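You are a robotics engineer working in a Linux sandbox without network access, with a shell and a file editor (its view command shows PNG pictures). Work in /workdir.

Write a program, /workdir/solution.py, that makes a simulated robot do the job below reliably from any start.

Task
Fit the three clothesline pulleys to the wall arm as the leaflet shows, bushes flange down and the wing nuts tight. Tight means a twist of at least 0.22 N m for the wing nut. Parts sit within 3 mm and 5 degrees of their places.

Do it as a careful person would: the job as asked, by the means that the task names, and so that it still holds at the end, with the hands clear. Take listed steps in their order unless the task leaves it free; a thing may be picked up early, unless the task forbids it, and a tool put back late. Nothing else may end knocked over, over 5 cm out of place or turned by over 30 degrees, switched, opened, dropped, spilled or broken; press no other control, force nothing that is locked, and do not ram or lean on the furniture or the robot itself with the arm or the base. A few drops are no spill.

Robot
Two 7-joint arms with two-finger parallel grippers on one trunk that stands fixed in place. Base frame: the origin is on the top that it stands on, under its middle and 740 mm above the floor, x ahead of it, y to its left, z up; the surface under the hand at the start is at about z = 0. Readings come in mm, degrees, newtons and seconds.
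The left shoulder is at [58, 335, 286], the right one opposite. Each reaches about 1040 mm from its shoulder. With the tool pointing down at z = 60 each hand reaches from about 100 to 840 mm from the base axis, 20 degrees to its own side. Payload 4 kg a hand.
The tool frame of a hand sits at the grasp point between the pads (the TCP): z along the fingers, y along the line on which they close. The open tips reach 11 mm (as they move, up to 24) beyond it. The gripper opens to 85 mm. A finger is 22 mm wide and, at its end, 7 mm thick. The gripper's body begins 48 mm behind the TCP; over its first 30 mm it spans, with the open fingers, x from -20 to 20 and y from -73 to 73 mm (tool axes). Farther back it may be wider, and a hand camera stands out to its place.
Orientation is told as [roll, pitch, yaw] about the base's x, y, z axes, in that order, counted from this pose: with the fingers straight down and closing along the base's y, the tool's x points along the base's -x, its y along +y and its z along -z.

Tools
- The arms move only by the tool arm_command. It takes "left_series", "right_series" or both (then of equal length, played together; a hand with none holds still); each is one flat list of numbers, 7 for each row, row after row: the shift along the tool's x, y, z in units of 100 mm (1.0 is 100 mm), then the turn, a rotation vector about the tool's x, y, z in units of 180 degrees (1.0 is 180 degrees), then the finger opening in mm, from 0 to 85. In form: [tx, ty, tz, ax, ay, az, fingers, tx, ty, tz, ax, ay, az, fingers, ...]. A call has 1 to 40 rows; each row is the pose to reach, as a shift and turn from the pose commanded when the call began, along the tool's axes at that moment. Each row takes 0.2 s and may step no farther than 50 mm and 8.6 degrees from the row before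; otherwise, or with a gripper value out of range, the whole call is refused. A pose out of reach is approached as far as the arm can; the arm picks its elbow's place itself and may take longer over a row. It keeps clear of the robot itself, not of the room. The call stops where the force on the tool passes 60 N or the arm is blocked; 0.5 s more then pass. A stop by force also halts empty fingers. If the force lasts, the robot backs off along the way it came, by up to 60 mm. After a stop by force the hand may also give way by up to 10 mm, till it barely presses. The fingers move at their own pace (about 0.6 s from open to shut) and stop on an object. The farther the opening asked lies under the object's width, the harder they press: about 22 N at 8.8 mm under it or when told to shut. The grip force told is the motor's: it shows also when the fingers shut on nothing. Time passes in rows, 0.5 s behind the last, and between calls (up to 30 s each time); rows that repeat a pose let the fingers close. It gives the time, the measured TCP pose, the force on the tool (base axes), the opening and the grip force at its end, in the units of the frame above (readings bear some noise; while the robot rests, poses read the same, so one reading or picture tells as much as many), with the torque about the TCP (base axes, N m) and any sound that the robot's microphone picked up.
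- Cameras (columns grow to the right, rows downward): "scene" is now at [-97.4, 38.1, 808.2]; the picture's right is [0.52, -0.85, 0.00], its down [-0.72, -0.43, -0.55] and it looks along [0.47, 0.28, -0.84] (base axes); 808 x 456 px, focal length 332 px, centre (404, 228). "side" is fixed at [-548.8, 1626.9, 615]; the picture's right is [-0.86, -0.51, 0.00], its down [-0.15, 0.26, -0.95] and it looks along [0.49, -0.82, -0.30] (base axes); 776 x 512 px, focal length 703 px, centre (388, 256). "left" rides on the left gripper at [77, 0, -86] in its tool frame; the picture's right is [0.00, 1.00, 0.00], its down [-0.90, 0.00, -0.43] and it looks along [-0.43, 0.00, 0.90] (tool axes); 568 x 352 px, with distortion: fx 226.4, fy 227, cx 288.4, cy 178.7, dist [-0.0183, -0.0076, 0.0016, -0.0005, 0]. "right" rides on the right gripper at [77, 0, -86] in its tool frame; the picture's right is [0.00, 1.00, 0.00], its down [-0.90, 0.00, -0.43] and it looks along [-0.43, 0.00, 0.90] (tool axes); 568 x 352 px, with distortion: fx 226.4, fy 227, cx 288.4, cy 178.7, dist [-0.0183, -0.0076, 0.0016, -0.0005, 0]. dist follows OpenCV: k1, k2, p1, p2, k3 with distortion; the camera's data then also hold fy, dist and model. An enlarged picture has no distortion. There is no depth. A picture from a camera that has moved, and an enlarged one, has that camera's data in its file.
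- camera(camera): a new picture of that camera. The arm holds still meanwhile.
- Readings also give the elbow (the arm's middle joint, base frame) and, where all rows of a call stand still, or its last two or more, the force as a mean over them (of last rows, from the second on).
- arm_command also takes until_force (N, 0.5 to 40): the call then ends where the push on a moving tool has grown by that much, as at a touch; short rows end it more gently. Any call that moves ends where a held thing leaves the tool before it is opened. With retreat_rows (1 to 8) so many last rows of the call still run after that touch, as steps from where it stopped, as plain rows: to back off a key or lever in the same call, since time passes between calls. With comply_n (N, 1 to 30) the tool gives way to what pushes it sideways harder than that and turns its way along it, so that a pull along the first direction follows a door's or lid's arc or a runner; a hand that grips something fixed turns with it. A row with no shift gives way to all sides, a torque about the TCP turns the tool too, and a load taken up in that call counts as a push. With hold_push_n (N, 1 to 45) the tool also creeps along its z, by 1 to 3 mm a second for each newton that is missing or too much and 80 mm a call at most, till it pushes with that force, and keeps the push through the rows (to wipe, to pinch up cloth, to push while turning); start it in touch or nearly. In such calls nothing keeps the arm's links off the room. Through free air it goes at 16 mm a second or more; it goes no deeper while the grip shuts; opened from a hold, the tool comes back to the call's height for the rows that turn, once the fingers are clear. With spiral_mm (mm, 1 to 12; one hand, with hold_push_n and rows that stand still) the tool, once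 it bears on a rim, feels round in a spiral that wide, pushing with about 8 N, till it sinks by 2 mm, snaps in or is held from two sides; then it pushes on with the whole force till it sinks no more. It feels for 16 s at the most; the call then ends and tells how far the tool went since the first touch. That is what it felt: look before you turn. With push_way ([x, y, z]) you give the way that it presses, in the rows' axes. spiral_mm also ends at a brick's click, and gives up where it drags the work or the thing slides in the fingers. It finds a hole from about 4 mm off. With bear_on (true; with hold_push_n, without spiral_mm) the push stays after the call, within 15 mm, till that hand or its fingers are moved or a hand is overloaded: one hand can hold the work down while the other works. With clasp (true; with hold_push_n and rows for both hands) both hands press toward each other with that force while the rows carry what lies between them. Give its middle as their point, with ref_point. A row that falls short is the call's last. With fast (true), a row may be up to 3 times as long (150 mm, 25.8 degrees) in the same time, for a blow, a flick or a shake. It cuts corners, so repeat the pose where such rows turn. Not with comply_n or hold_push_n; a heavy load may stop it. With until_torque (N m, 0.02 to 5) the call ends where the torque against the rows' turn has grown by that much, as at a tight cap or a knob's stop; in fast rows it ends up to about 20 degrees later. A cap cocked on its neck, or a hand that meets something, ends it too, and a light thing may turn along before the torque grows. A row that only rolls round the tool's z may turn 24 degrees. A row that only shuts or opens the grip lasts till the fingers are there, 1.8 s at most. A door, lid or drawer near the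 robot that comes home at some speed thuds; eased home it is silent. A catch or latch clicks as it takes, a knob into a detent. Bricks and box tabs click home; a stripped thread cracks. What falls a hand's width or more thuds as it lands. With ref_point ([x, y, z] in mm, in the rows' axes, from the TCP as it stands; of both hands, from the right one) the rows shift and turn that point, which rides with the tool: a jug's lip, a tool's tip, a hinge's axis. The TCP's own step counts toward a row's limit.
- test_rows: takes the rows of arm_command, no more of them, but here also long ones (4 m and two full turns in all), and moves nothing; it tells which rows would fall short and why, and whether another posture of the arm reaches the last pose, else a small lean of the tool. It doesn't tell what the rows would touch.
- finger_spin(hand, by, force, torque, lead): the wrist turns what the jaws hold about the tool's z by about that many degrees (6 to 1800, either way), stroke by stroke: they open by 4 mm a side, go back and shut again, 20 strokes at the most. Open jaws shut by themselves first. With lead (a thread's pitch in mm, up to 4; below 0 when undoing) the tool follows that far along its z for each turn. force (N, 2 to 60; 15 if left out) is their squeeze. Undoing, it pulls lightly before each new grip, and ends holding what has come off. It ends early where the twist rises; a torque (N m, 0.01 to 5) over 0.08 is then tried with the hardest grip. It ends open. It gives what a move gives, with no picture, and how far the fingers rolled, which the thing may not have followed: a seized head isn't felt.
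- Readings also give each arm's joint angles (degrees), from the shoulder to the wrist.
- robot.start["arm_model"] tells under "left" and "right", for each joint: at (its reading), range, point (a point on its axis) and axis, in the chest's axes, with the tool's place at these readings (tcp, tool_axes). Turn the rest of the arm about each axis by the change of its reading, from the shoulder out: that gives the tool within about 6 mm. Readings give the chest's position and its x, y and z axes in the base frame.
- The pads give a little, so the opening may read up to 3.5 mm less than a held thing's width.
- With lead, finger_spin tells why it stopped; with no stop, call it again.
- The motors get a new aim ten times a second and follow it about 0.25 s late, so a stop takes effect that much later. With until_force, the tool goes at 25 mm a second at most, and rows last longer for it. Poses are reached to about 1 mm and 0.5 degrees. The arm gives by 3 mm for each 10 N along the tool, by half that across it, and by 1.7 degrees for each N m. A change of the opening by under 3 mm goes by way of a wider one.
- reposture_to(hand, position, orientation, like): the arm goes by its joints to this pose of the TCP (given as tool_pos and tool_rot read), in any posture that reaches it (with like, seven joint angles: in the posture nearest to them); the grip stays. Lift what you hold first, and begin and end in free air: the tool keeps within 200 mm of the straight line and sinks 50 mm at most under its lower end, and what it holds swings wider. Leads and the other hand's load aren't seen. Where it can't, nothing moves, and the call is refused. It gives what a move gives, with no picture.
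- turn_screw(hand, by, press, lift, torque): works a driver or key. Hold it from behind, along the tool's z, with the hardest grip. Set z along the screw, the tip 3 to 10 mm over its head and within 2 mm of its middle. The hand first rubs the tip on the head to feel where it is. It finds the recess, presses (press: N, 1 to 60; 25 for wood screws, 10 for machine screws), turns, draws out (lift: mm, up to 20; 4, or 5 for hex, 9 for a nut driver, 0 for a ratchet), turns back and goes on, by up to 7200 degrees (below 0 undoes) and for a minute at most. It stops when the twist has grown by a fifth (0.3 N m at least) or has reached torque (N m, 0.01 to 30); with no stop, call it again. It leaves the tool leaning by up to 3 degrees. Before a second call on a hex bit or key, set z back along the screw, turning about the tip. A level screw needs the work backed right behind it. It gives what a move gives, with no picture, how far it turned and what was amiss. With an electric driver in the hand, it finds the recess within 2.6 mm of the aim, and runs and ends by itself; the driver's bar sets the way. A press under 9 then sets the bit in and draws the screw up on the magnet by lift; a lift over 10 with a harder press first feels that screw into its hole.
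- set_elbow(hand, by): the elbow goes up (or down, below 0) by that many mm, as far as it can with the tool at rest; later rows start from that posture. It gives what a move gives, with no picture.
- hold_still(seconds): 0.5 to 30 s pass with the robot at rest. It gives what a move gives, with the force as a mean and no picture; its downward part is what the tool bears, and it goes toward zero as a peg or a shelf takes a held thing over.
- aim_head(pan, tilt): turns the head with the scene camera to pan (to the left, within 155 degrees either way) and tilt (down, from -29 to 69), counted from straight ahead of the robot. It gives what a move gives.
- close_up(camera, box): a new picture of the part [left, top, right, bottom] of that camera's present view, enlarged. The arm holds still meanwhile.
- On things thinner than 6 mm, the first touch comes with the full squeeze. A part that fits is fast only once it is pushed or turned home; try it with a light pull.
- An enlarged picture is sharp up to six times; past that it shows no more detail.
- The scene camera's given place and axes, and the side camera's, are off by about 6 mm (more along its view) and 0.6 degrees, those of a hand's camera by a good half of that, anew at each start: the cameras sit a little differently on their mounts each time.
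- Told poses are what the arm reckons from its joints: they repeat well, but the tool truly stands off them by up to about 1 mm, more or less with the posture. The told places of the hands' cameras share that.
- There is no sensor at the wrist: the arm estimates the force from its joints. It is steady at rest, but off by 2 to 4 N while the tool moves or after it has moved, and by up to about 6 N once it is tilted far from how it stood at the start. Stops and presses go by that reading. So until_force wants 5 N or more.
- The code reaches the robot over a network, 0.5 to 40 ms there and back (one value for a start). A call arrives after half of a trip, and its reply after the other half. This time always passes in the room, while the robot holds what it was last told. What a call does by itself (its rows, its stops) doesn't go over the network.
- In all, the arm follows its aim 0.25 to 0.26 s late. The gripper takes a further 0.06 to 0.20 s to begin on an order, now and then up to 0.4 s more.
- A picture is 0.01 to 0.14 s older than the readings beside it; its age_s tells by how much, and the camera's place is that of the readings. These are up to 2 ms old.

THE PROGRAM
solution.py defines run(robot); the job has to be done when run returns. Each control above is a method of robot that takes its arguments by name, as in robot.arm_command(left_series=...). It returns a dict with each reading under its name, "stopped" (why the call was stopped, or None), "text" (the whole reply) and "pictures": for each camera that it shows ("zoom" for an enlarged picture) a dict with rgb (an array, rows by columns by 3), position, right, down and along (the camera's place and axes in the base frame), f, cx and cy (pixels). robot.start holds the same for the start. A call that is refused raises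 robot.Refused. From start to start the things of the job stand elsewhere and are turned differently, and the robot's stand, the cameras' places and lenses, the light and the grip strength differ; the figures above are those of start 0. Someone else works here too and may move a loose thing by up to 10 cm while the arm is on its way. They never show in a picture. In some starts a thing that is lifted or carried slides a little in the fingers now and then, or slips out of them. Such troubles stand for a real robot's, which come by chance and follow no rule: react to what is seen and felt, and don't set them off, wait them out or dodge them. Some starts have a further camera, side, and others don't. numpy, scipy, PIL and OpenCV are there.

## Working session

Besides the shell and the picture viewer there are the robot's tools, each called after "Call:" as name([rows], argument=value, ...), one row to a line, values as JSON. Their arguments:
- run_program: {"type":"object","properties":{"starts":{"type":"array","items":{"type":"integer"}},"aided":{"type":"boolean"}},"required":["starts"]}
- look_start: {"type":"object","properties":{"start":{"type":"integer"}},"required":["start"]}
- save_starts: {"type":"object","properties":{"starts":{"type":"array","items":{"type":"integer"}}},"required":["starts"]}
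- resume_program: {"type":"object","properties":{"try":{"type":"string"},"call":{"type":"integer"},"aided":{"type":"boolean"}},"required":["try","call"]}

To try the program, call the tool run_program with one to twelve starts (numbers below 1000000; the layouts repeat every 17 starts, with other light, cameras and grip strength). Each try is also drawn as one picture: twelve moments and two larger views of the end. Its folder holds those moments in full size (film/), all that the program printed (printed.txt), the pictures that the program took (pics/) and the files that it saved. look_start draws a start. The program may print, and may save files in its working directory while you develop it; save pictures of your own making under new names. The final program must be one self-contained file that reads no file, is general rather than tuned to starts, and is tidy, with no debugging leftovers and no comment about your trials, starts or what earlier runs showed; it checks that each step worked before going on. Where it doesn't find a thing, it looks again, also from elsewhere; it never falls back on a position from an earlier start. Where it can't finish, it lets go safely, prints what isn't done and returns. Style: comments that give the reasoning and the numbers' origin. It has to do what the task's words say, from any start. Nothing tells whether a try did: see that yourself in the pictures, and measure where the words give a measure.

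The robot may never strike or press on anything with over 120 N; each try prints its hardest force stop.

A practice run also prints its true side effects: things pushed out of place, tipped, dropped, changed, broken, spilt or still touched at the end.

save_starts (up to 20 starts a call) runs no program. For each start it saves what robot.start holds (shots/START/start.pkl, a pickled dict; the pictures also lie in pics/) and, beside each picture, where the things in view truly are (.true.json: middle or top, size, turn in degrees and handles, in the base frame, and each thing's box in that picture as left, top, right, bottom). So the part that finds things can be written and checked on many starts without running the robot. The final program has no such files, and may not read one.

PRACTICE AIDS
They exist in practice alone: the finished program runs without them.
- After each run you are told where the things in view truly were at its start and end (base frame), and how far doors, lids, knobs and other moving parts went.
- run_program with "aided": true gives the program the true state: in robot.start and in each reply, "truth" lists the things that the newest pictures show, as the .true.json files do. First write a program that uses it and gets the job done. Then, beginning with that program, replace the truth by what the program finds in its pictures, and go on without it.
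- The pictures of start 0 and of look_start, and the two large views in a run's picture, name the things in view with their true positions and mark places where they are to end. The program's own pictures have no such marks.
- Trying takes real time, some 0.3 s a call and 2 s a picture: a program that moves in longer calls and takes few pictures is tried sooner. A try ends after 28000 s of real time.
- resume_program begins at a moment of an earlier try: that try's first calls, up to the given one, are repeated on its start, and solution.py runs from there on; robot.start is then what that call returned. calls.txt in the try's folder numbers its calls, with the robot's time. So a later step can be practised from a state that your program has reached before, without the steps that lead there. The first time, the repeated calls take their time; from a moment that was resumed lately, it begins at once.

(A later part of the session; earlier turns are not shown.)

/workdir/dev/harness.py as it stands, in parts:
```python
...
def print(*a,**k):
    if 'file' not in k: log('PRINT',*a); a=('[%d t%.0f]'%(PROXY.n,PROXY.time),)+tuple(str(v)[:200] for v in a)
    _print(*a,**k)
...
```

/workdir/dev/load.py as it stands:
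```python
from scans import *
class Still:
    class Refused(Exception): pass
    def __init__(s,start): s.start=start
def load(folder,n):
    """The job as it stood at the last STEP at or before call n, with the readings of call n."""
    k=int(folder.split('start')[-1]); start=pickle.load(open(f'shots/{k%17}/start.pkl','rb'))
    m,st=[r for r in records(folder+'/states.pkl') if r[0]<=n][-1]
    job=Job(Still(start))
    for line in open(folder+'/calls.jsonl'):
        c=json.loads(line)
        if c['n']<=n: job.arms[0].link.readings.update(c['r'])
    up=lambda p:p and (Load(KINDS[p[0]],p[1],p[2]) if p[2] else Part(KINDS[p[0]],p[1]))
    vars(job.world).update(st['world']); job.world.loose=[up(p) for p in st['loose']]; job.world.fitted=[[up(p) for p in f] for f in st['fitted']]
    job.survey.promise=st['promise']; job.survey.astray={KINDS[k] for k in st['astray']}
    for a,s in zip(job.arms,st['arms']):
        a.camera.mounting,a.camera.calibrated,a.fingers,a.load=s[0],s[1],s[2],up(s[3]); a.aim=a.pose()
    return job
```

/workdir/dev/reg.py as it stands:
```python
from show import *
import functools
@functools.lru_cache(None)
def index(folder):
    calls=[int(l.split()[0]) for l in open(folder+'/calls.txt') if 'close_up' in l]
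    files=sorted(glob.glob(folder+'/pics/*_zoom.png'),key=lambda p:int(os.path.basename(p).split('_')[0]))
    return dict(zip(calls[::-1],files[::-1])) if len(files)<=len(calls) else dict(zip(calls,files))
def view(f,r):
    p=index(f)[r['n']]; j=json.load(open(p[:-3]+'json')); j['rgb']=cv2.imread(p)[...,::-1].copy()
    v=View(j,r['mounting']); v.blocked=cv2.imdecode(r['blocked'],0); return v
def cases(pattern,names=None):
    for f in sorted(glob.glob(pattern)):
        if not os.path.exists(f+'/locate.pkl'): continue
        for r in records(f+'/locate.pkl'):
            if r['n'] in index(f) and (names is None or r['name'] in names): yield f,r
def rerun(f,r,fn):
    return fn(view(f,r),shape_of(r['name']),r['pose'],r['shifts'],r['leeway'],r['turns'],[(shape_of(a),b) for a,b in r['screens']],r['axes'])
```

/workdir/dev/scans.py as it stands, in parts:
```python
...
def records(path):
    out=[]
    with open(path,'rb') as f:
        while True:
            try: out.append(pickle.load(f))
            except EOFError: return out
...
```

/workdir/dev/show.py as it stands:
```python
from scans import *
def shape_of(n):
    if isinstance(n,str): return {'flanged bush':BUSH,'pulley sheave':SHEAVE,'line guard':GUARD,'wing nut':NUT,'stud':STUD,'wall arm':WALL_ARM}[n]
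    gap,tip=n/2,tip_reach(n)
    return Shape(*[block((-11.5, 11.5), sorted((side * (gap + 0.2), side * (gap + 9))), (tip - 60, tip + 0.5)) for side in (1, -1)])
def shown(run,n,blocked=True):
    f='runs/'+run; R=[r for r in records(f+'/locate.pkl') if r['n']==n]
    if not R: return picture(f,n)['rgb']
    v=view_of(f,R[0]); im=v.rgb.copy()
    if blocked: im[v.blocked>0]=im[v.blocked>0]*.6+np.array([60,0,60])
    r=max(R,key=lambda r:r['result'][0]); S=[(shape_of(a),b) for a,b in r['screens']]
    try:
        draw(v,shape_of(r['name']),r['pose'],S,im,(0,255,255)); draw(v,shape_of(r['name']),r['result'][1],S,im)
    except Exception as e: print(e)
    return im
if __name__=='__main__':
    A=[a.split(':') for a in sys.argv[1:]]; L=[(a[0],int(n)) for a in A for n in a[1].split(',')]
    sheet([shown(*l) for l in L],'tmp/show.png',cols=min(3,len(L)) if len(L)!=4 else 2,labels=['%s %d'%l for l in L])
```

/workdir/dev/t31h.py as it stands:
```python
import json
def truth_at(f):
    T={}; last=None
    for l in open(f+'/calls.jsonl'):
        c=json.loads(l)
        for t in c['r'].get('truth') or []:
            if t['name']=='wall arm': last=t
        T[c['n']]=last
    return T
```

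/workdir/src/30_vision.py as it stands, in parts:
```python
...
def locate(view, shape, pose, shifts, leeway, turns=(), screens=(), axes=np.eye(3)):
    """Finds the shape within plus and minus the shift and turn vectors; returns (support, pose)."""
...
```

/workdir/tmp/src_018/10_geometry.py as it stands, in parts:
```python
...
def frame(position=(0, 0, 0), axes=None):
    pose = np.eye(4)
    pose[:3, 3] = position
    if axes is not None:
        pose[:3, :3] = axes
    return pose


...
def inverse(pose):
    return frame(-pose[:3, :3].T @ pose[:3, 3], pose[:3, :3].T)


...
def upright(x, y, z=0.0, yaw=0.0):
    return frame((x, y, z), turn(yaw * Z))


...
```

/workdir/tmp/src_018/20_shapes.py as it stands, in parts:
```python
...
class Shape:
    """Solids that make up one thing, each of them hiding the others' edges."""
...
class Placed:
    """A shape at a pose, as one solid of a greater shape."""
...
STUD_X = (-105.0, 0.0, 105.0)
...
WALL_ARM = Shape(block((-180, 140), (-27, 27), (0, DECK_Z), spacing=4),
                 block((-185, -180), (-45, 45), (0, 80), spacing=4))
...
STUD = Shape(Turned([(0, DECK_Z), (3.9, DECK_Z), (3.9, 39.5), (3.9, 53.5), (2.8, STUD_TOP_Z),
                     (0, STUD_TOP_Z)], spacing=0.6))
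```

View /workdir/tmp/show.png

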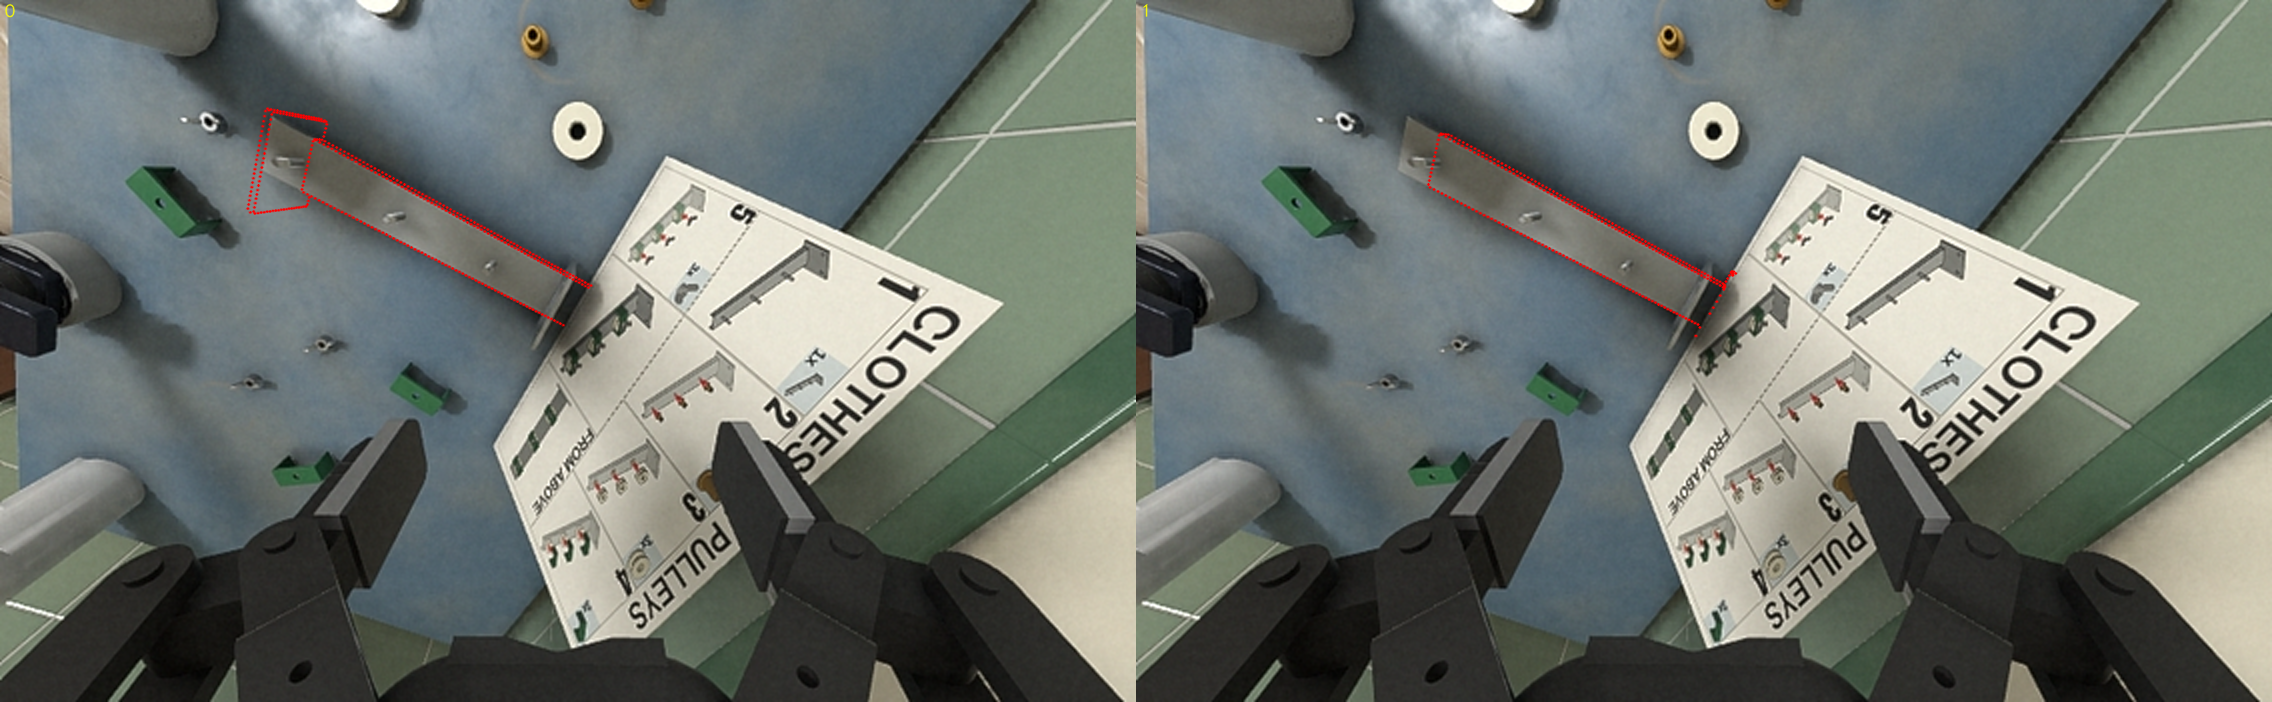

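```bash
cd /workdir && cat > dev/t33.py <<'E'
from reg import *
from load import load
from t31h import truth_at
# support of the right pose against the best wrong one, bare wall arm
variants={'plain':(0,0),'studs':(1,0),'heed':(0,1),'both':(1,1)}
res=[]
for f in sorted(glob.glob('runs/01[679]_*')):
    R=[r for r in records(f+'/locate.pkl') if r['name']=='wall arm' and len(r['shifts'])==2 and r['n'] in index(f) and r['n']<45]
    T=truth_at(f); seen=set()
    for r in R:
        if r['n'] in seen or not T[r['n']]: continue
        seen.add(r['n']); t=T[r['n']]; true=upright(*t['centre'][:2],0,t['yaw'])@frame((22.5,0,0)); out=[]
        for k,(studs,heed) in variants.items():
            v=view(f,r)
            if heed: v.heeded=np.float32(1-cv2.dilate(v.blocked,np.ones((7,7))))
            shape=Shape(*WALL_ARM.solids,*[Placed(STUD,frame(x*X)) for x in STUD_X*studs])
            right=wrong=0
            for flip in (np.eye(4),upright(-40,0,0,180)):
                for dx in (-40,-20,0,20,40):
                    way=true@flip@frame(dx*X)
                    s,p=locate(v,shape,way,(24*way[:3,0],12*way[:3,1]),(9,9,.5,.1,.1,2))
                    d=inverse(true)@p
                    if abs(d[0,3])<11 and d[0,0]>0: right=max(right,s)
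                    else: wrong=max(wrong,s)
            out+=[right,wrong]
        res.append(out); print(f[5:],r['n'],np.round(out,2),flush=True)
res=np.array(res); m=res[:,::2]-res[:,1::2]; print(list(variants),'min margin',m.min(0),'p10',np.percentile(m,10,0),'min right',res[:,::2].min(0),'max wrong',res[:,1::2].max(0))
E
timeout 575 python3 dev/t33.py | tail -50
```

```text
016_start10 14 [0.55 0.4  0.34 0.24 0.49 0.42 0.31 0.25]
016_start13 14 [0.79 0.51 0.47 0.26 0.79 0.51 0.47 0.26]
016_start15 30 [0.63 0.47 0.53 0.32 0.63 0.47 0.53 0.32]
016_start4 16 [0.68 0.45 0.53 0.34 0.68 0.45 0.53 0.34]
016_start5 14 [0.61 0.58 0.42 0.54 0.61 0.58 0.42 0.54]
016_start9 14 [0.82 0.74 0.53 0.33 0.82 0.74 0.53 0.33]
017_start0 16 [0.81 0.45 0.55 0.27 0.81 0.45 0.55 0.27]
017_start1 14 [0.82 0.58 0.56 0.32 0.82 0.58 0.56 0.32]
017_start11 14 [0.74 0.39 0.53 0.36 0.7  0.39 0.52 0.36]
017_start12 14 [0.76 0.46 0.61 0.45 0.74 0.46 0.6  0.45]
017_start13 14 [0.79 0.51 0.42 0.29 0.79 0.51 0.42 0.29]
017_start14 15 [0.56 0.36 0.46 0.34 0.56 0.36 0.46 0.34]
017_start16 14 [0.64 0.57 0.48 0.32 0.64 0.48 0.48 0.3 ]
017_start3 14 [0.82 0.6  0.56 0.35 0.82 0.6  0.56 0.35]
017_start3 17 [0.81 0.49 0.55 0.31 0.81 0.49 0.55 0.31]
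017_start5 14 [0.6  0.58 0.41 0.51 0.6  0.58 0.41 0.51]
017_start6 16 [0.81 0.52 0.6  0.32 0.81 0.52 0.6  0.32]
017_start7 15 [0.68 0.67 0.57 0.46 0.65 0.62 0.54 0.45]
017_start8 15 [0.72 0.44 0.48 0.28 0.72 0.44 0.48 0.28]
019_start19 15 [0.72 0.65 0.45 0.35 0.72 0.65 0.45 0.35]
019_start20 14 [0.7  0.49 0.52 0.37 0.7  0.49 0.52 0.37]
019_start20 17 [0.79 0.48 0.58 0.37 0.79 0.48 0.58 0.37]
019_start21 16 [0.65 0.44 0.52 0.33 0.65 0.44 0.52 0.33]
019_start22 14 [0.8  0.57 0.48 0.42 0.8  0.57 0.48 0.42]
019_start22 17 [0.63 0.36 0.48 0.29 0.63 0.36 0.48 0.29]
019_start22 20 [0.73 0.48 0.57 0.36 0.73 0.48 0.57 0.36]
019_start22 23 [0.71 0.46 0.41 0.28 0.71 0.46 0.41 0.28]
019_start22 26 [0.62 0.5  0.49 0.3  0.62 0.5  0.49 0.3 ]
019_start22 29 [0.7  0.46 0.6  0.41 0.7  0.46 0.6  0.41]
019_start22 32 [0.65 0.44 0.54 0.31 0.65 0.44 0.54 0.31]
019_start22 35 [0.73 0.49 0.56 0.39 0.73 0.49 0.56 0.39]
019_start22 38 [0.74 0.48 0.43 0.32 0.74 0.48 0.43 0.32]
019_start22 41 [0.57 0.4  0.42 0.3  0.57 0.4  0.42 0.3 ]
019_start24 15 [0.72 0.48 0.52 0.35 0.72 0.48 0.52 0.35]
019_start25 14 [0.81 0.44 0.56 0.29 0.81 0.44 0.56 0.29]
019_start27 14 [0.62 0.47 0.39 0.27 0.56 0.46 0.36 0.28]
019_start28 14 [0.69 0.48 0.39 0.25 0.69 0.48 0.39 0.25]
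019_start30 14 [0.85 0.56 0.43 0.28 0.85 0.56 0.43 0.28]
019_start31 16 [0.66 0.48 0.48 0.29 0.63 0.48 0.46 0.29]
019_start32 14 [0.6  0.39 0.64 0.43 0.6  0.39 0.64 0.43]
019_start33 16 [0.78 0.54 0.56 0.37 0.77 0.54 0.55 0.37]
['plain', 'studs', 'heed', 'both'] min margin [ 0.015 -0.112  0.024 -0.112] p10 [0.076 0.106 0.073 0.081] min right [0.546 0.336 0.494 0.315] max wrong [0.739 0.536 0.739 0.536]
```

```bash
cd /workdir && ls && wc -l src/*.py && ls runs | tail -30 && cat dev/mk.sh
```

```text
__pycache__
dev
pics
runs
shots
solution.py
src
start0
tmp
   110 src/10_geometry.py
   159 src/20_shapes.py
   240 src/30_vision.py
   116 src/40_body.py
   238 src/50_world.py
   190 src/60_robot.py
   238 src/70_moves.py
   175 src/75_finding.py
   301 src/80_survey.py
   465 src/90_job.py
  2232 total
016_start13
016_start15
016_start4
016_start5
016_start9
017_start0
017_start1
017_start11
017_start12
017_start13
017_start14
017_start16
017_start3
017_start5
017_start6
017_start7
017_start8
018_start14
019_start19
019_start20
019_start21
019_start22
019_start24
019_start25
019_start27
019_start28
019_start30
019_start31
019_start32
019_start33
#!/bin/bash
cd /workdir; cat src/*.py dev/harness.py > solution.py; [ -n "$1" ] && echo "$1" >> solution.py; python3 -m py_compile solution.py && python3 -m pyflakes solution.py 2>/dev/null | head
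```

```bash
cd /workdir && cat src/10_geometry.py src/20_shapes.py src/30_vision.py
```

```text
import itertools
from collections import namedtuple
from contextlib import suppress
from dataclasses import dataclass, field, replace
from functools import lru_cache, partial

import cv2
import numpy as np
from scipy.optimize import least_squares, linear_sum_assignment
from scipy.sparse.csgraph import dijkstra
from scipy.spatial.distance import cdist
from scipy.spatial.transform import Rotation

# ---------------------------------------------------------------------------
# Frames. A pose is a 4 x 4 matrix; lengths are in mm and angles in degrees.
# ---------------------------------------------------------------------------

X, Y, Z = np.eye(3)
FINGERS_DOWN = np.diag([-1.0, 1.0, -1.0])  # the tool's axes at roll = pitch = yaw = 0


def frame(position=(0, 0, 0), axes=None):
    pose = np.eye(4)
    pose[:3, 3] = position
    if axes is not None:
        pose[:3, :3] = axes
    return pose


def turn(vector):
    """The rotation matrix of a rotation vector."""
    return Rotation.from_rotvec(vector, degrees=True).as_matrix()


def turn_of(axes):
    """The rotation vector of a rotation matrix."""
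    return Rotation.from_matrix(axes).as_rotvec(degrees=True)


def apply(pose, points):
    return np.asarray(points, float) @ pose[:3, :3].T + pose[:3, 3]


def inverse(pose):
    return frame(-pose[:3, :3].T @ pose[:3, 3], pose[:3, :3].T)


def shifted(pose, by):
    return frame(pose[:3, 3] + by, pose[:3, :3])


def upright(x, y, z=0.0, yaw=0.0):
    return frame((x, y, z), turn(yaw * Z))


def turned_about(pose, pivot, vector):
    """The pose after a turn about an axis through the pivot."""
    rotation = turn(vector)
    return frame(pivot - rotation @ pivot, rotation) @ pose


def levelled(pose):
    """The pose with its z set upright by the shortest turn."""
    axis = unit(np.cross(pose[:3, 2], Z))
    return turned_about(pose, pose[:3, 3], axis * tilt(pose))


def tilt(pose):
    return angle_between(pose[:3, 2], Z)


def heading(vector):
    return np.degrees(np.arctan2(vector[1], vector[0]))


def angle_between(a, b):
    return np.degrees(np.arccos(np.clip(unit(a) @ unit(b), -1, 1)))


def wrapped(angle, period=360.0):
    return (angle + period / 2) % period - period / 2


def length(vectors):
    return np.linalg.norm(vectors, axis=-1)


def unit(vectors):
    return vectors / np.maximum(length(vectors)[..., None], 1e-9)


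def apart(a, b):
    """The distance between two poses as seen from above."""
    return length(a[:2, 3] - b[:2, 3])


def span(half, step):
    """Steps from -half to half, with 0 among them."""
    count = int(round(half / step))
    return np.arange(-count, count + 1) * step


def grid(step, *half_vectors):
    """All vectors, step apart, within plus and minus each of the given ones."""
    points = np.zeros((1, 3))
    for half in half_vectors:
        points = (points[:, None] + span(length(half), step)[:, None] * unit(half)).reshape(-1, 3)
    return points


# ---------------------------------------------------------------------------
# Solid models of the things, for fitting their edges to pictures.
# ---------------------------------------------------------------------------


def in_polygon(polygon, a, b):
    inside = np.zeros(a.shape, bool)
    for (a0, b0), (a1, b1) in zip(polygon, np.roll(polygon, -1, 0)):
        if b0 != b1:
            inside ^= ((b0 > b) != (b1 > b)) & (a < a0 + (b - b0) * (a1 - a0) / (b1 - b0))
    return inside


def line_points(start, end, spacing):
    """Points along a line and its direction at each."""
    count = max(1, int(length(end - start) / spacing))
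    share = (np.arange(count)[:, None] + 0.5) / count
    return start + (end - start) * share, np.tile(unit(end - start), (count, 1))


class Turned:
    """A body turned about z, from its (radius, height) profile, outer side rising."""

    def __init__(self, profile, spacing=1.0):
        self.profile = np.array(profile, float)
        self.spacing = spacing
        self.corners = np.array([turn(angle * Z) @ (r, 0, z) for r, z in profile for angle in range(0, 360, 15)])

    def contains(self, points):
        return in_polygon(self.profile, length(points[..., :2]), points[..., 2])

    def edges(self, eye):
        for (r, z), (next_r, next_z) in zip(self.profile, np.roll(self.profile, -1, 0)):
            angle = np.linspace(0, 2 * np.pi, int(2 * np.pi * r / self.spacing), endpoint=False)
            outward = np.c_[np.cos(angle), np.sin(angle), 0 * angle]
            yield outward * r + z * Z, np.cross(Z, outward)
            if next_z - z > 2:
                # The outline of a cone lies where its tangent plane holds the eye.
                cosine = (r + (next_r - r) * (eye[2] - z) / (next_z - z)) / length(eye[:2])
                if abs(cosine) < 1:
                    for side in (-1, 1):
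                        way = turn((heading(eye) + side * np.degrees(np.arccos(cosine))) * Z) @ X
                        yield line_points(way * r + z * Z, way * next_r + next_z * Z, self.spacing)


class Slab:
    """A convex (y, z) outline drawn out along x, with its edges rounded by a radius."""

    def __init__(self, outline, x_range, rounding=0.0, spacing=1.0):
        self.outline = np.array(outline, float)
        self.x_range = x_range
        self.rounding = rounding
        self.spacing = spacing
        corners = np.c_[np.zeros(len(outline)), self.outline]
        sides = list(zip(corners, np.roll(corners, -1, 0)))
        normals = [unit(np.cross(b - a, X)) for a, b in sides]
        normals = [n * np.sign(n @ (a - corners.mean(0))) for n, (a, _) in zip(normals, sides)]
        low, high = x_range[0] * X, x_range[1] * X
        self.corners = np.vstack([corners + low, corners + high])
        self.creases = []  # the ends of each edge and the normals of its two faces
        for k, (a, b) in enumerate(sides):
            self.creases += [(a + low, b + low, normals[k], -X), (a + high, b + high, normals[k], X),
                             (a + low, a + high, normals[k], normals[k - 1])]

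    def contains(self, points):
        # The core alone counts, or the slab would hide its own rounded outline.
        margin = self.rounding / 2
        inside = (points[..., 0] > self.x_range[0] + margin) & (points[..., 0] < self.x_range[1] - margin)
        for start, _, normal, _ in self.creases[::3]:
            inside &= (points - start) @ normal < -margin
        return inside

    def edges(self, eye):
        for start, end, first, second in self.creases:
            sight = eye - (start + end) / 2
            faces_seen = int(sight @ first > 0) + int(sight @ second > 0)
            # A rounded edge is sharp in a picture only where it is the outline.
            if faces_seen == 1 or (faces_seen == 2 and not self.rounding):
                outward = unit(np.cross(end - start, sight))
                outward *= np.sign(outward @ (first + second))
                inset = self.rounding * (outward - (first + second) / (1 + first @ second))
                trim = unit(end - start) * self.rounding
                yield line_points(start + trim + inset, end - trim + inset, self.spacing)


def block(x_range, y_range, z_range, **options):
    (y0, y1), (z0, z1) = y_range, z_range
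    return Slab([(y0, z0), (y1, z0), (y1, z1), (y0, z1)], x_range, **options)


class Shape:
    """Solids that make up one thing, each of them hiding the others' edges."""

    def __init__(self, *solids, bore=0.0):
        self.solids = solids
        self.bore = bore  # the radius of a hole along z through all of them
        self.corners = np.vstack([solid.corners for solid in solids])
        self.radius = length(self.corners[:, :2]).max()
        self.middle = (self.corners.min(0) + self.corners.max(0)) / 2

    def contains(self, points):
        return np.any([solid.contains(points) for solid in self.solids], 0) & (length(points[..., :2]) >= self.bore)

    def filling(self):
        """Points that fill the shape, 1.3 mm apart."""
        points = self.middle + grid(1.3, *np.diag(np.ptp(self.corners, axis=0) / 2))
        return points[self.contains(points)]

    def hides(self, points, eye):
        # Sight lines are sampled finely next to the point and coarsely farther off.
        steps = np.geomspace(0.5, 110, 64)[:, None]
        return self.contains(points[:, None] + unit(eye - points)[:, None] * steps).any(1)

    def edges(self, eye):
        pieces = [piece for solid in self.solids for piece in solid.edges(eye)]
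        points, tangents = (np.vstack(column) for column in zip(*pieces))
        seen = ~self.hides(points, eye)
        return points[seen], tangents[seen]


class Placed:
    """A shape at a pose, as one solid of a greater shape."""

    def __init__(self, shape, pose):
        self.shape, self.pose = shape, pose
        self.corners = apply(pose, shape.corners)

    def contains(self, points):
        return self.shape.contains(apply(inverse(self.pose), points))

    def edges(self, eye):
        points, tangents = self.shape.edges(apply(inverse(self.pose), eye))
        yield apply(self.pose, points[::4]), tangents[::4] @ self.pose[:3, :3].T


# All sizes below were measured on enlarged pictures of the things. Each part's frame has
# its origin under its bore and z along the bore; a guard's legs and a nut's wings lie along y.
BUSH = Shape(Turned([(4.4, 0), (12, 0), (12, 3), (7.5, 3), (7.5, 23), (6.5, 24), (4.4, 24)]))
SHEAVE = Shape(Turned([(7.9, 1.2), (9.1, 0), (24, 0), (24, 4), (19, 9), (24, 14), (24, 18),
                       (9.1, 18), (7.9, 16.8)], spacing=1.5))
GUARD = Shape(block((-13.9, 13.9), (-31, 31), (31.4, 36)),
              block((-13.6, 13.6), (-31.2, -27.7), (0, 34), rounding=1.0),
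              block((-13.6, 13.6), (27.7, 31.2), (0, 34), rounding=1.0),
              Turned([(4.77, 36)], spacing=0.4), Turned([(4.77, 31.4)], spacing=0.4), bore=4.77)
WING = [(6, 10.9), (7, 3), (12.7, 3.6), (20.4, 13.9), (19.9, 17.9), (18.6, 21.3), (12.2, 21.1)]
NUT = Shape(Turned([(4.3, 0), (9.55, 0), (7.86, 11), (4.3, 11)], spacing=0.6),
            Slab(WING, (-2, 2), rounding=0.7),
            Slab([(-y, z) for y, z in WING], (-2, 2), rounding=0.7))

# The wall arm's frame lies on the table under the middle stud, x away from the wall plate.
STUD_X = (-105.0, 0.0, 105.0)
DECK_Z, STUD_TOP_Z = 16.0, 55.0
WALL_ARM = Shape(block((-180, 140), (-27, 27), (0, DECK_Z), spacing=4),
                 block((-185, -180), (-45, 45), (0, 80), spacing=4))
# A stud is plain up to z = 39.5 and bright above, where its thread is.
STUD = Shape(Turned([(0, DECK_Z), (3.9, DECK_Z), (3.9, 39.5), (3.9, 53.5), (2.8, STUD_TOP_Z),
                     (0, STUD_TOP_Z)], spacing=0.6))


# ---------------------------------------------------------------------------
# Fitting a model to a picture: a coarse search on a grid, then least squares.
# ---------------------------------------------------------------------------


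def shrunk(image, by):
    return cv2.resize(image, None, fx=1 / by, fy=1 / by, interpolation=cv2.INTER_AREA)


class Sight:
    """What a camera takes in from a pose (x right, y down, z along the view)."""

    def __init__(self, pose, f, centre, size):
        self.pose, self.f, self.centre, self.size = pose, f, centre, size
        self.eye = pose[:3, 3]
        self.blocked = np.zeros(size[::-1], np.uint8)
        self.scale = f / self.eye[2]  # pixels per mm, about, on the table

    def depth(self, points):
        return (points - self.eye) @ self.pose[:3, 2]

    def pixels_per_mm(self, points):
        return self.f / np.maximum(self.depth(points), 1.0)

    def project(self, points):
        return (points - self.eye) @ self.pose[:3, :2] * self.pixels_per_mm(points)[..., None] + self.centre

    def on_level(self, pixels, z):
        """Where the sight lines of these pixels come down to the height z."""
        local = (np.asarray(pixels, float) - self.centre) / self.f
        rays = local @ self.pose[:3, :2].T + self.pose[:3, 2]
        return self.eye + rays * (z - self.eye[2]) / np.minimum(rays[..., 2:], -1e-3)

    def shows(self, pixels, margin=0.0):
        return np.all((pixels >= margin) & (pixels <= self.size - 1 - margin), -1)

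    def sees(self, points, margin=0.0):
        """Whether the points, and margin mm round them, are in the picture and not blocked."""
        free = cv2.distanceTransform(np.pad(1 - self.blocked, 1), cv2.DIST_L2, 3)
        column, row = np.clip(self.project(points).round() + 1, 0, self.size + 1).astype(int).T
        return free[row, column].T > margin * self.pixels_per_mm(points)

    def block(self, points):
        """Marks what the hull of these points covers as not to be looked at."""
        ahead = points[self.depth(points) > 10]
        if len(ahead) > 2:
            cv2.fillConvexPoly(self.blocked, cv2.convexHull(self.project(ahead).round().astype(np.int32)), 1)

    def block_balls(self, balls, margin):
        # The balls' outlines are widened by a sixth, to fill the notches between them.
        balls = balls[length(balls[:, :3] - self.eye) > 1.5 * balls[:, 3]]
        rays = unit(balls[:, None, :3] - self.eye)
        across = unit(np.cross(rays, self.pose[:3, 1]))
        angles = np.linspace(0, 2 * np.pi, 12, endpoint=False)[:, None]
        rings = across * np.cos(angles) + np.cross(rays, across) * np.sin(angles)
        for outline in balls[:, None, :3] + rings * (balls[:, None, 3:] * 7 / 6 + margin):
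            self.block(outline)


class View(Sight):
    """An undistorted picture. mounting is the camera's true pose, seen from its told one."""

    def __init__(self, picture, mounting=np.eye(4)):
        self.rgb = picture["rgb"]
        axes = np.c_[picture["right"], picture["down"], picture["along"]]
        self.told = frame(picture["position"], Rotation.from_matrix(axes).as_matrix())
        centre = np.array([picture["cx"], picture["cy"]]) - 0.5  # as an array index
        super().__init__(self.told @ mounting, picture["f"], centre, np.array(self.rgb.shape[1::-1]))
        # The root evens out the strength of edges between light and shade.
        self.tone = 16 * np.sqrt(self.rgb.astype(np.float32) + 8)
        self.smooth = cv2.GaussianBlur(self.tone, (0, 0), 1.0)
        self.heeded = np.ones(self.blocked.shape, np.float32)  # edges elsewhere give no support
        self.fields = {}

    def levels(self):
        """The logarithms of red, green and blue: shade and colour cast only add to these."""
        return np.log(cv2.GaussianBlur(self.rgb.astype(np.float32), (0, 0), 0.8) + 8)

    def sample(self, image, points):
        """The image's values at rows of points; NaN where these are not seen."""
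        image = np.where(self.blocked, np.nan, image).astype(np.float32)
        return cv2.remap(image, self.project(points).astype(np.float32), None, cv2.INTER_LINEAR, borderValue=np.nan)

    def normals(self, points, tangents):
        """The pixels of edge points and the normals of their edges in the picture."""
        pixels = self.project(points)
        along = unit(self.project(points + 0.1 * tangents) - pixels)
        return pixels, np.stack([-along[..., 1], along[..., 0]], -1)

    def edge_field(self, coarseness):
        """The way edges run at each pixel, as cosine and sine of twice their normal's angle.

        Any clear edge counts about 1, so that glare and shadow weigh no more than a faint
        outline. The picture is shrunk by about the coarseness, which is returned as well.
        """
        shrink = 2 ** (max(0, round(2 * np.log2(coarseness))) / 2)
        if shrink not in self.fields:
            small = cv2.GaussianBlur(shrunk(self.tone, shrink), (0, 0), 0.7)
            gx, gy = (cv2.Sobel(small, cv2.CV_32F, *order, scale=1 / 8) for order in ((1, 0), (0, 1)))
            xx, yy, xy = (gx * gx).sum(2), (gy * gy).sum(2), (gx * gy).sum(2)
            # 4 tone steps a pixel is a few times the cameras' grain.
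            weight = shrunk(self.heeded, shrink) / (xx + yy + 4.0 ** 2)
            self.fields[shrink] = np.pad(np.dstack([(xx - yy) * weight, 2 * xy * weight]), ((1, 1), (1, 1), (0, 0)))
        return self.fields[shrink], shrink

    def support(self, points, tangents, shifts, coarseness):
        """How well the picture bears out these edges (0 to 1), for each shift of them."""
        edges, shrink = self.edge_field(coarseness)
        _, normal = self.normals(points, tangents)
        wanted = np.c_[normal[:, 0] ** 2 - normal[:, 1] ** 2, 2 * normal[:, 0] * normal[:, 1]]
        pixels = (self.project(points + shifts[:, None]) + 0.5) / shrink + 0.5
        found = cv2.remap(edges, pixels.astype(np.float32), None, cv2.INTER_LINEAR)
        # Each way that edges run counts about the same, or any long line would bear out much.
        weight = 1 / (0.1 + (wanted @ wanted.T > 0.8).mean(1))
        return (found * wanted).sum(2) @ weight / weight.sum()

    def nearest_edges(self, pixels, normals, reach):
        """The offset along each normal to the likeliest edge, and how clear that is (0 to 1)."""
        offsets = span(reach + 1, 0.5)
        line = pixels[:, None] + normals[:, None] * offsets[:, None]
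        beside = np.c_[-normals[:, 1], normals[:, 0]][:, None]
        tone = sum(cv2.remap(self.smooth, (line + k * beside).astype(np.float32), None, cv2.INTER_LINEAR)
                   for k in (-1.5, 0, 1.5)) / 3
        slope = length(tone[:, 2:] - tone[:, :-2])
        before, here, after = slope[:, :-2], slope[:, 1:-1], slope[:, 2:]
        offsets = offsets[2:-2]
        clearness = here ** 2 / (here ** 2 + 5.0 ** 2) * ((here >= before) & (here >= after))
        best = np.arange(len(pixels)), (clearness * np.exp(-0.7 * (offsets / reach) ** 2)).argmax(1)
        bend = np.minimum(before[best] - 2 * here[best] + after[best], -1e-6)
        peak = offsets[best[1]] + 0.25 * np.clip((before[best] - after[best]) / bend, -1, 1)
        return peak, clearness[best] * self.shows(pixels, reach + 2)


def edges_in_view(view, shape, pose, screens=()):
    """The shape's edges (in its own frame) that none of the (shape, pose) screens hides."""
    points, tangents = shape.edges(apply(inverse(pose), view.eye))
    seen = view.sees(apply(pose, points))
    for screen, place in screens:
        back = inverse(place)
        seen &= ~screen.hides(apply(back @ pose, points), apply(back, view.eye))
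    return points[seen], tangents[seen]


def search(view, shape, poses, shifts, step, screens=()):
    """Tries each pose at all shifts, which lie step apart; returns its best (support, pose), best first."""
    found = [(0.0, poses[len(poses) // 2])]
    for pose in poses:
        points, tangents = edges_in_view(view, shape, pose, screens)
        if len(points) < 10:
            continue
        keep = slice(None, None, 1 + len(points) // 250)
        support = view.support(apply(pose, points[keep]), tangents[keep] @ pose[:3, :3].T, shifts,
                               0.6 * step * view.pixels_per_mm(pose[:3, 3]))
        found.append((support.max(), shifted(pose, shifts[support.argmax()])))
    return sorted(found, key=lambda entry: -entry[0])


def best_fit(fits):
    return max(fits, key=lambda entry: entry[0], default=(0.0, None))


def refine(view, shape, pose, leeway, screens=(), axes=np.eye(3), reach=0.8):
    """Draws the shape's edges onto the picture's; returns (support, pose).

    leeway holds the expected errors of the given pose: three shifts and three turns in axes.
    reach is how far off (mm) an edge is first looked for.
    """
    def moved(change):
        return frame(pose[:3, 3] + axes @ change[:3], turn(axes @ change[3:]) @ pose[:3, :3])

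    change = np.zeros(6)
    scale = view.pixels_per_mm(pose[:3, 3])
    for share in (1.0, 0.7, 0.5, 0.3, 0.2):
        pixel_reach = max(2.0, reach * scale * share)
        now = moved(change)
        points, tangents = edges_in_view(view, shape, now, screens)
        if len(points) < 10:
            return 0.0, pose
        pixels, normals = view.normals(apply(now, points), tangents @ now[:3, :3].T)
        offsets, clearness = view.nearest_edges(pixels, normals, pixel_reach)
        targets = pixels + normals * offsets[:, None]

        def misses(trial):
            return ((view.project(apply(moved(trial), points)) - targets) * normals).sum(1)

        for _ in range(4):
            miss = misses(change)
            slopes = np.stack([(misses(change + 0.01 * k) - miss) / 0.01 for k in np.eye(6)], 1)
            # Neighbours err together, so all points count as 20 measurements of 0.3 pixels.
            weight = clearness / (1 + (3 * miss / pixel_reach) ** 2) * 20 / len(points) / 0.3 ** 2
            firmness = 1 / np.square(leeway)
            change = change - np.linalg.solve(slopes.T * weight @ slopes + np.diag(firmness),
                                              slopes.T @ (weight * miss) + firmness * change)
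    now = moved(change)
    support = view.support(apply(now, points), tangents @ now[:3, :3].T, np.zeros((1, 3)), 0.2 * scale)
    return support[0], now


def locate(view, shape, pose, shifts, leeway, turns=(), screens=(), axes=np.eye(3)):
    """Finds the shape within plus and minus the shift and turn vectors; returns (support, pose)."""
    def search_round(pose, shifts, turns, step):
        vectors = grid(np.degrees(1.5 * step / shape.radius), *turns)
        poses = [turned_about(pose, apply(pose, shape.middle), vector) for vector in vectors]
        return search(view, shape, poses, grid(step, *shifts), step, screens)

    # Any coarser, and the shape's edges would blur into each other and into its shadow.
    step = max(min(length(shifts[0]) / 8, shape.radius / 14), 1 / view.pixels_per_mm(pose[:3, 3]))
    near = [unit(half) * step * 4 / 3 for half in shifts], [unit(half) * np.degrees(step / shape.radius) for half in turns]
    _, pose = best_fit(search_round(rough, *near, step / 3)[0] for _, rough in search_round(pose, shifts, turns, step)[:3])
    return refine(view, shape, pose, leeway, screens, axes, reach=max(0.8, step * 2 / 3))


def find_outline(view, image, outline, contrast, yaws, places, band):
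    """Finds a flat outline within which the image is higher by about the contrast than outside.

    It is tried at all yaws and places, by points that lie band mm to either side of it.
    Returns (score from -1 to 1, pose).
    """
    sides = list(zip(outline, np.roll(outline, -1, 0)))
    spacing = sum(length(b - a) for a, b in sides) / 64
    points, tangents = (np.vstack(column) for column in zip(*[line_points(a, b, spacing) for a, b in sides]))
    outward = np.cross(tangents, unit(np.cross(outline[1] - outline[0], outline[2] - outline[1])))

    def best_of(yaws, places, band):
        found = []
        for yaw in yaws:
            inner, outer = (view.sample(image, (points + side * band * outward) @ turn(yaw * Z).T + places[:, None])
                            for side in (-1, 1))
            scores = np.nansum(np.clip((inner - outer) / contrast, -1, 1), 1) / len(points)
            found.append((scores.max(), yaw, places[scores.argmax()]))
        return best_fit(found)

    score, yaw, place = best_of(yaws, places, band)
    for share in (1 / 2, 1 / 4):
        step, yaw_step = band * share / 2, (yaws[1] - yaws[0]) * share / 2
        score, yaw, place = best_of(yaw + span(6 * yaw_step, yaw_step), place + grid(step, 6 * step * X, 6 * step * Y),
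                                    max(band * share, 2 / view.pixels_per_mm(place)))
    return score, upright(*place, yaw)
```

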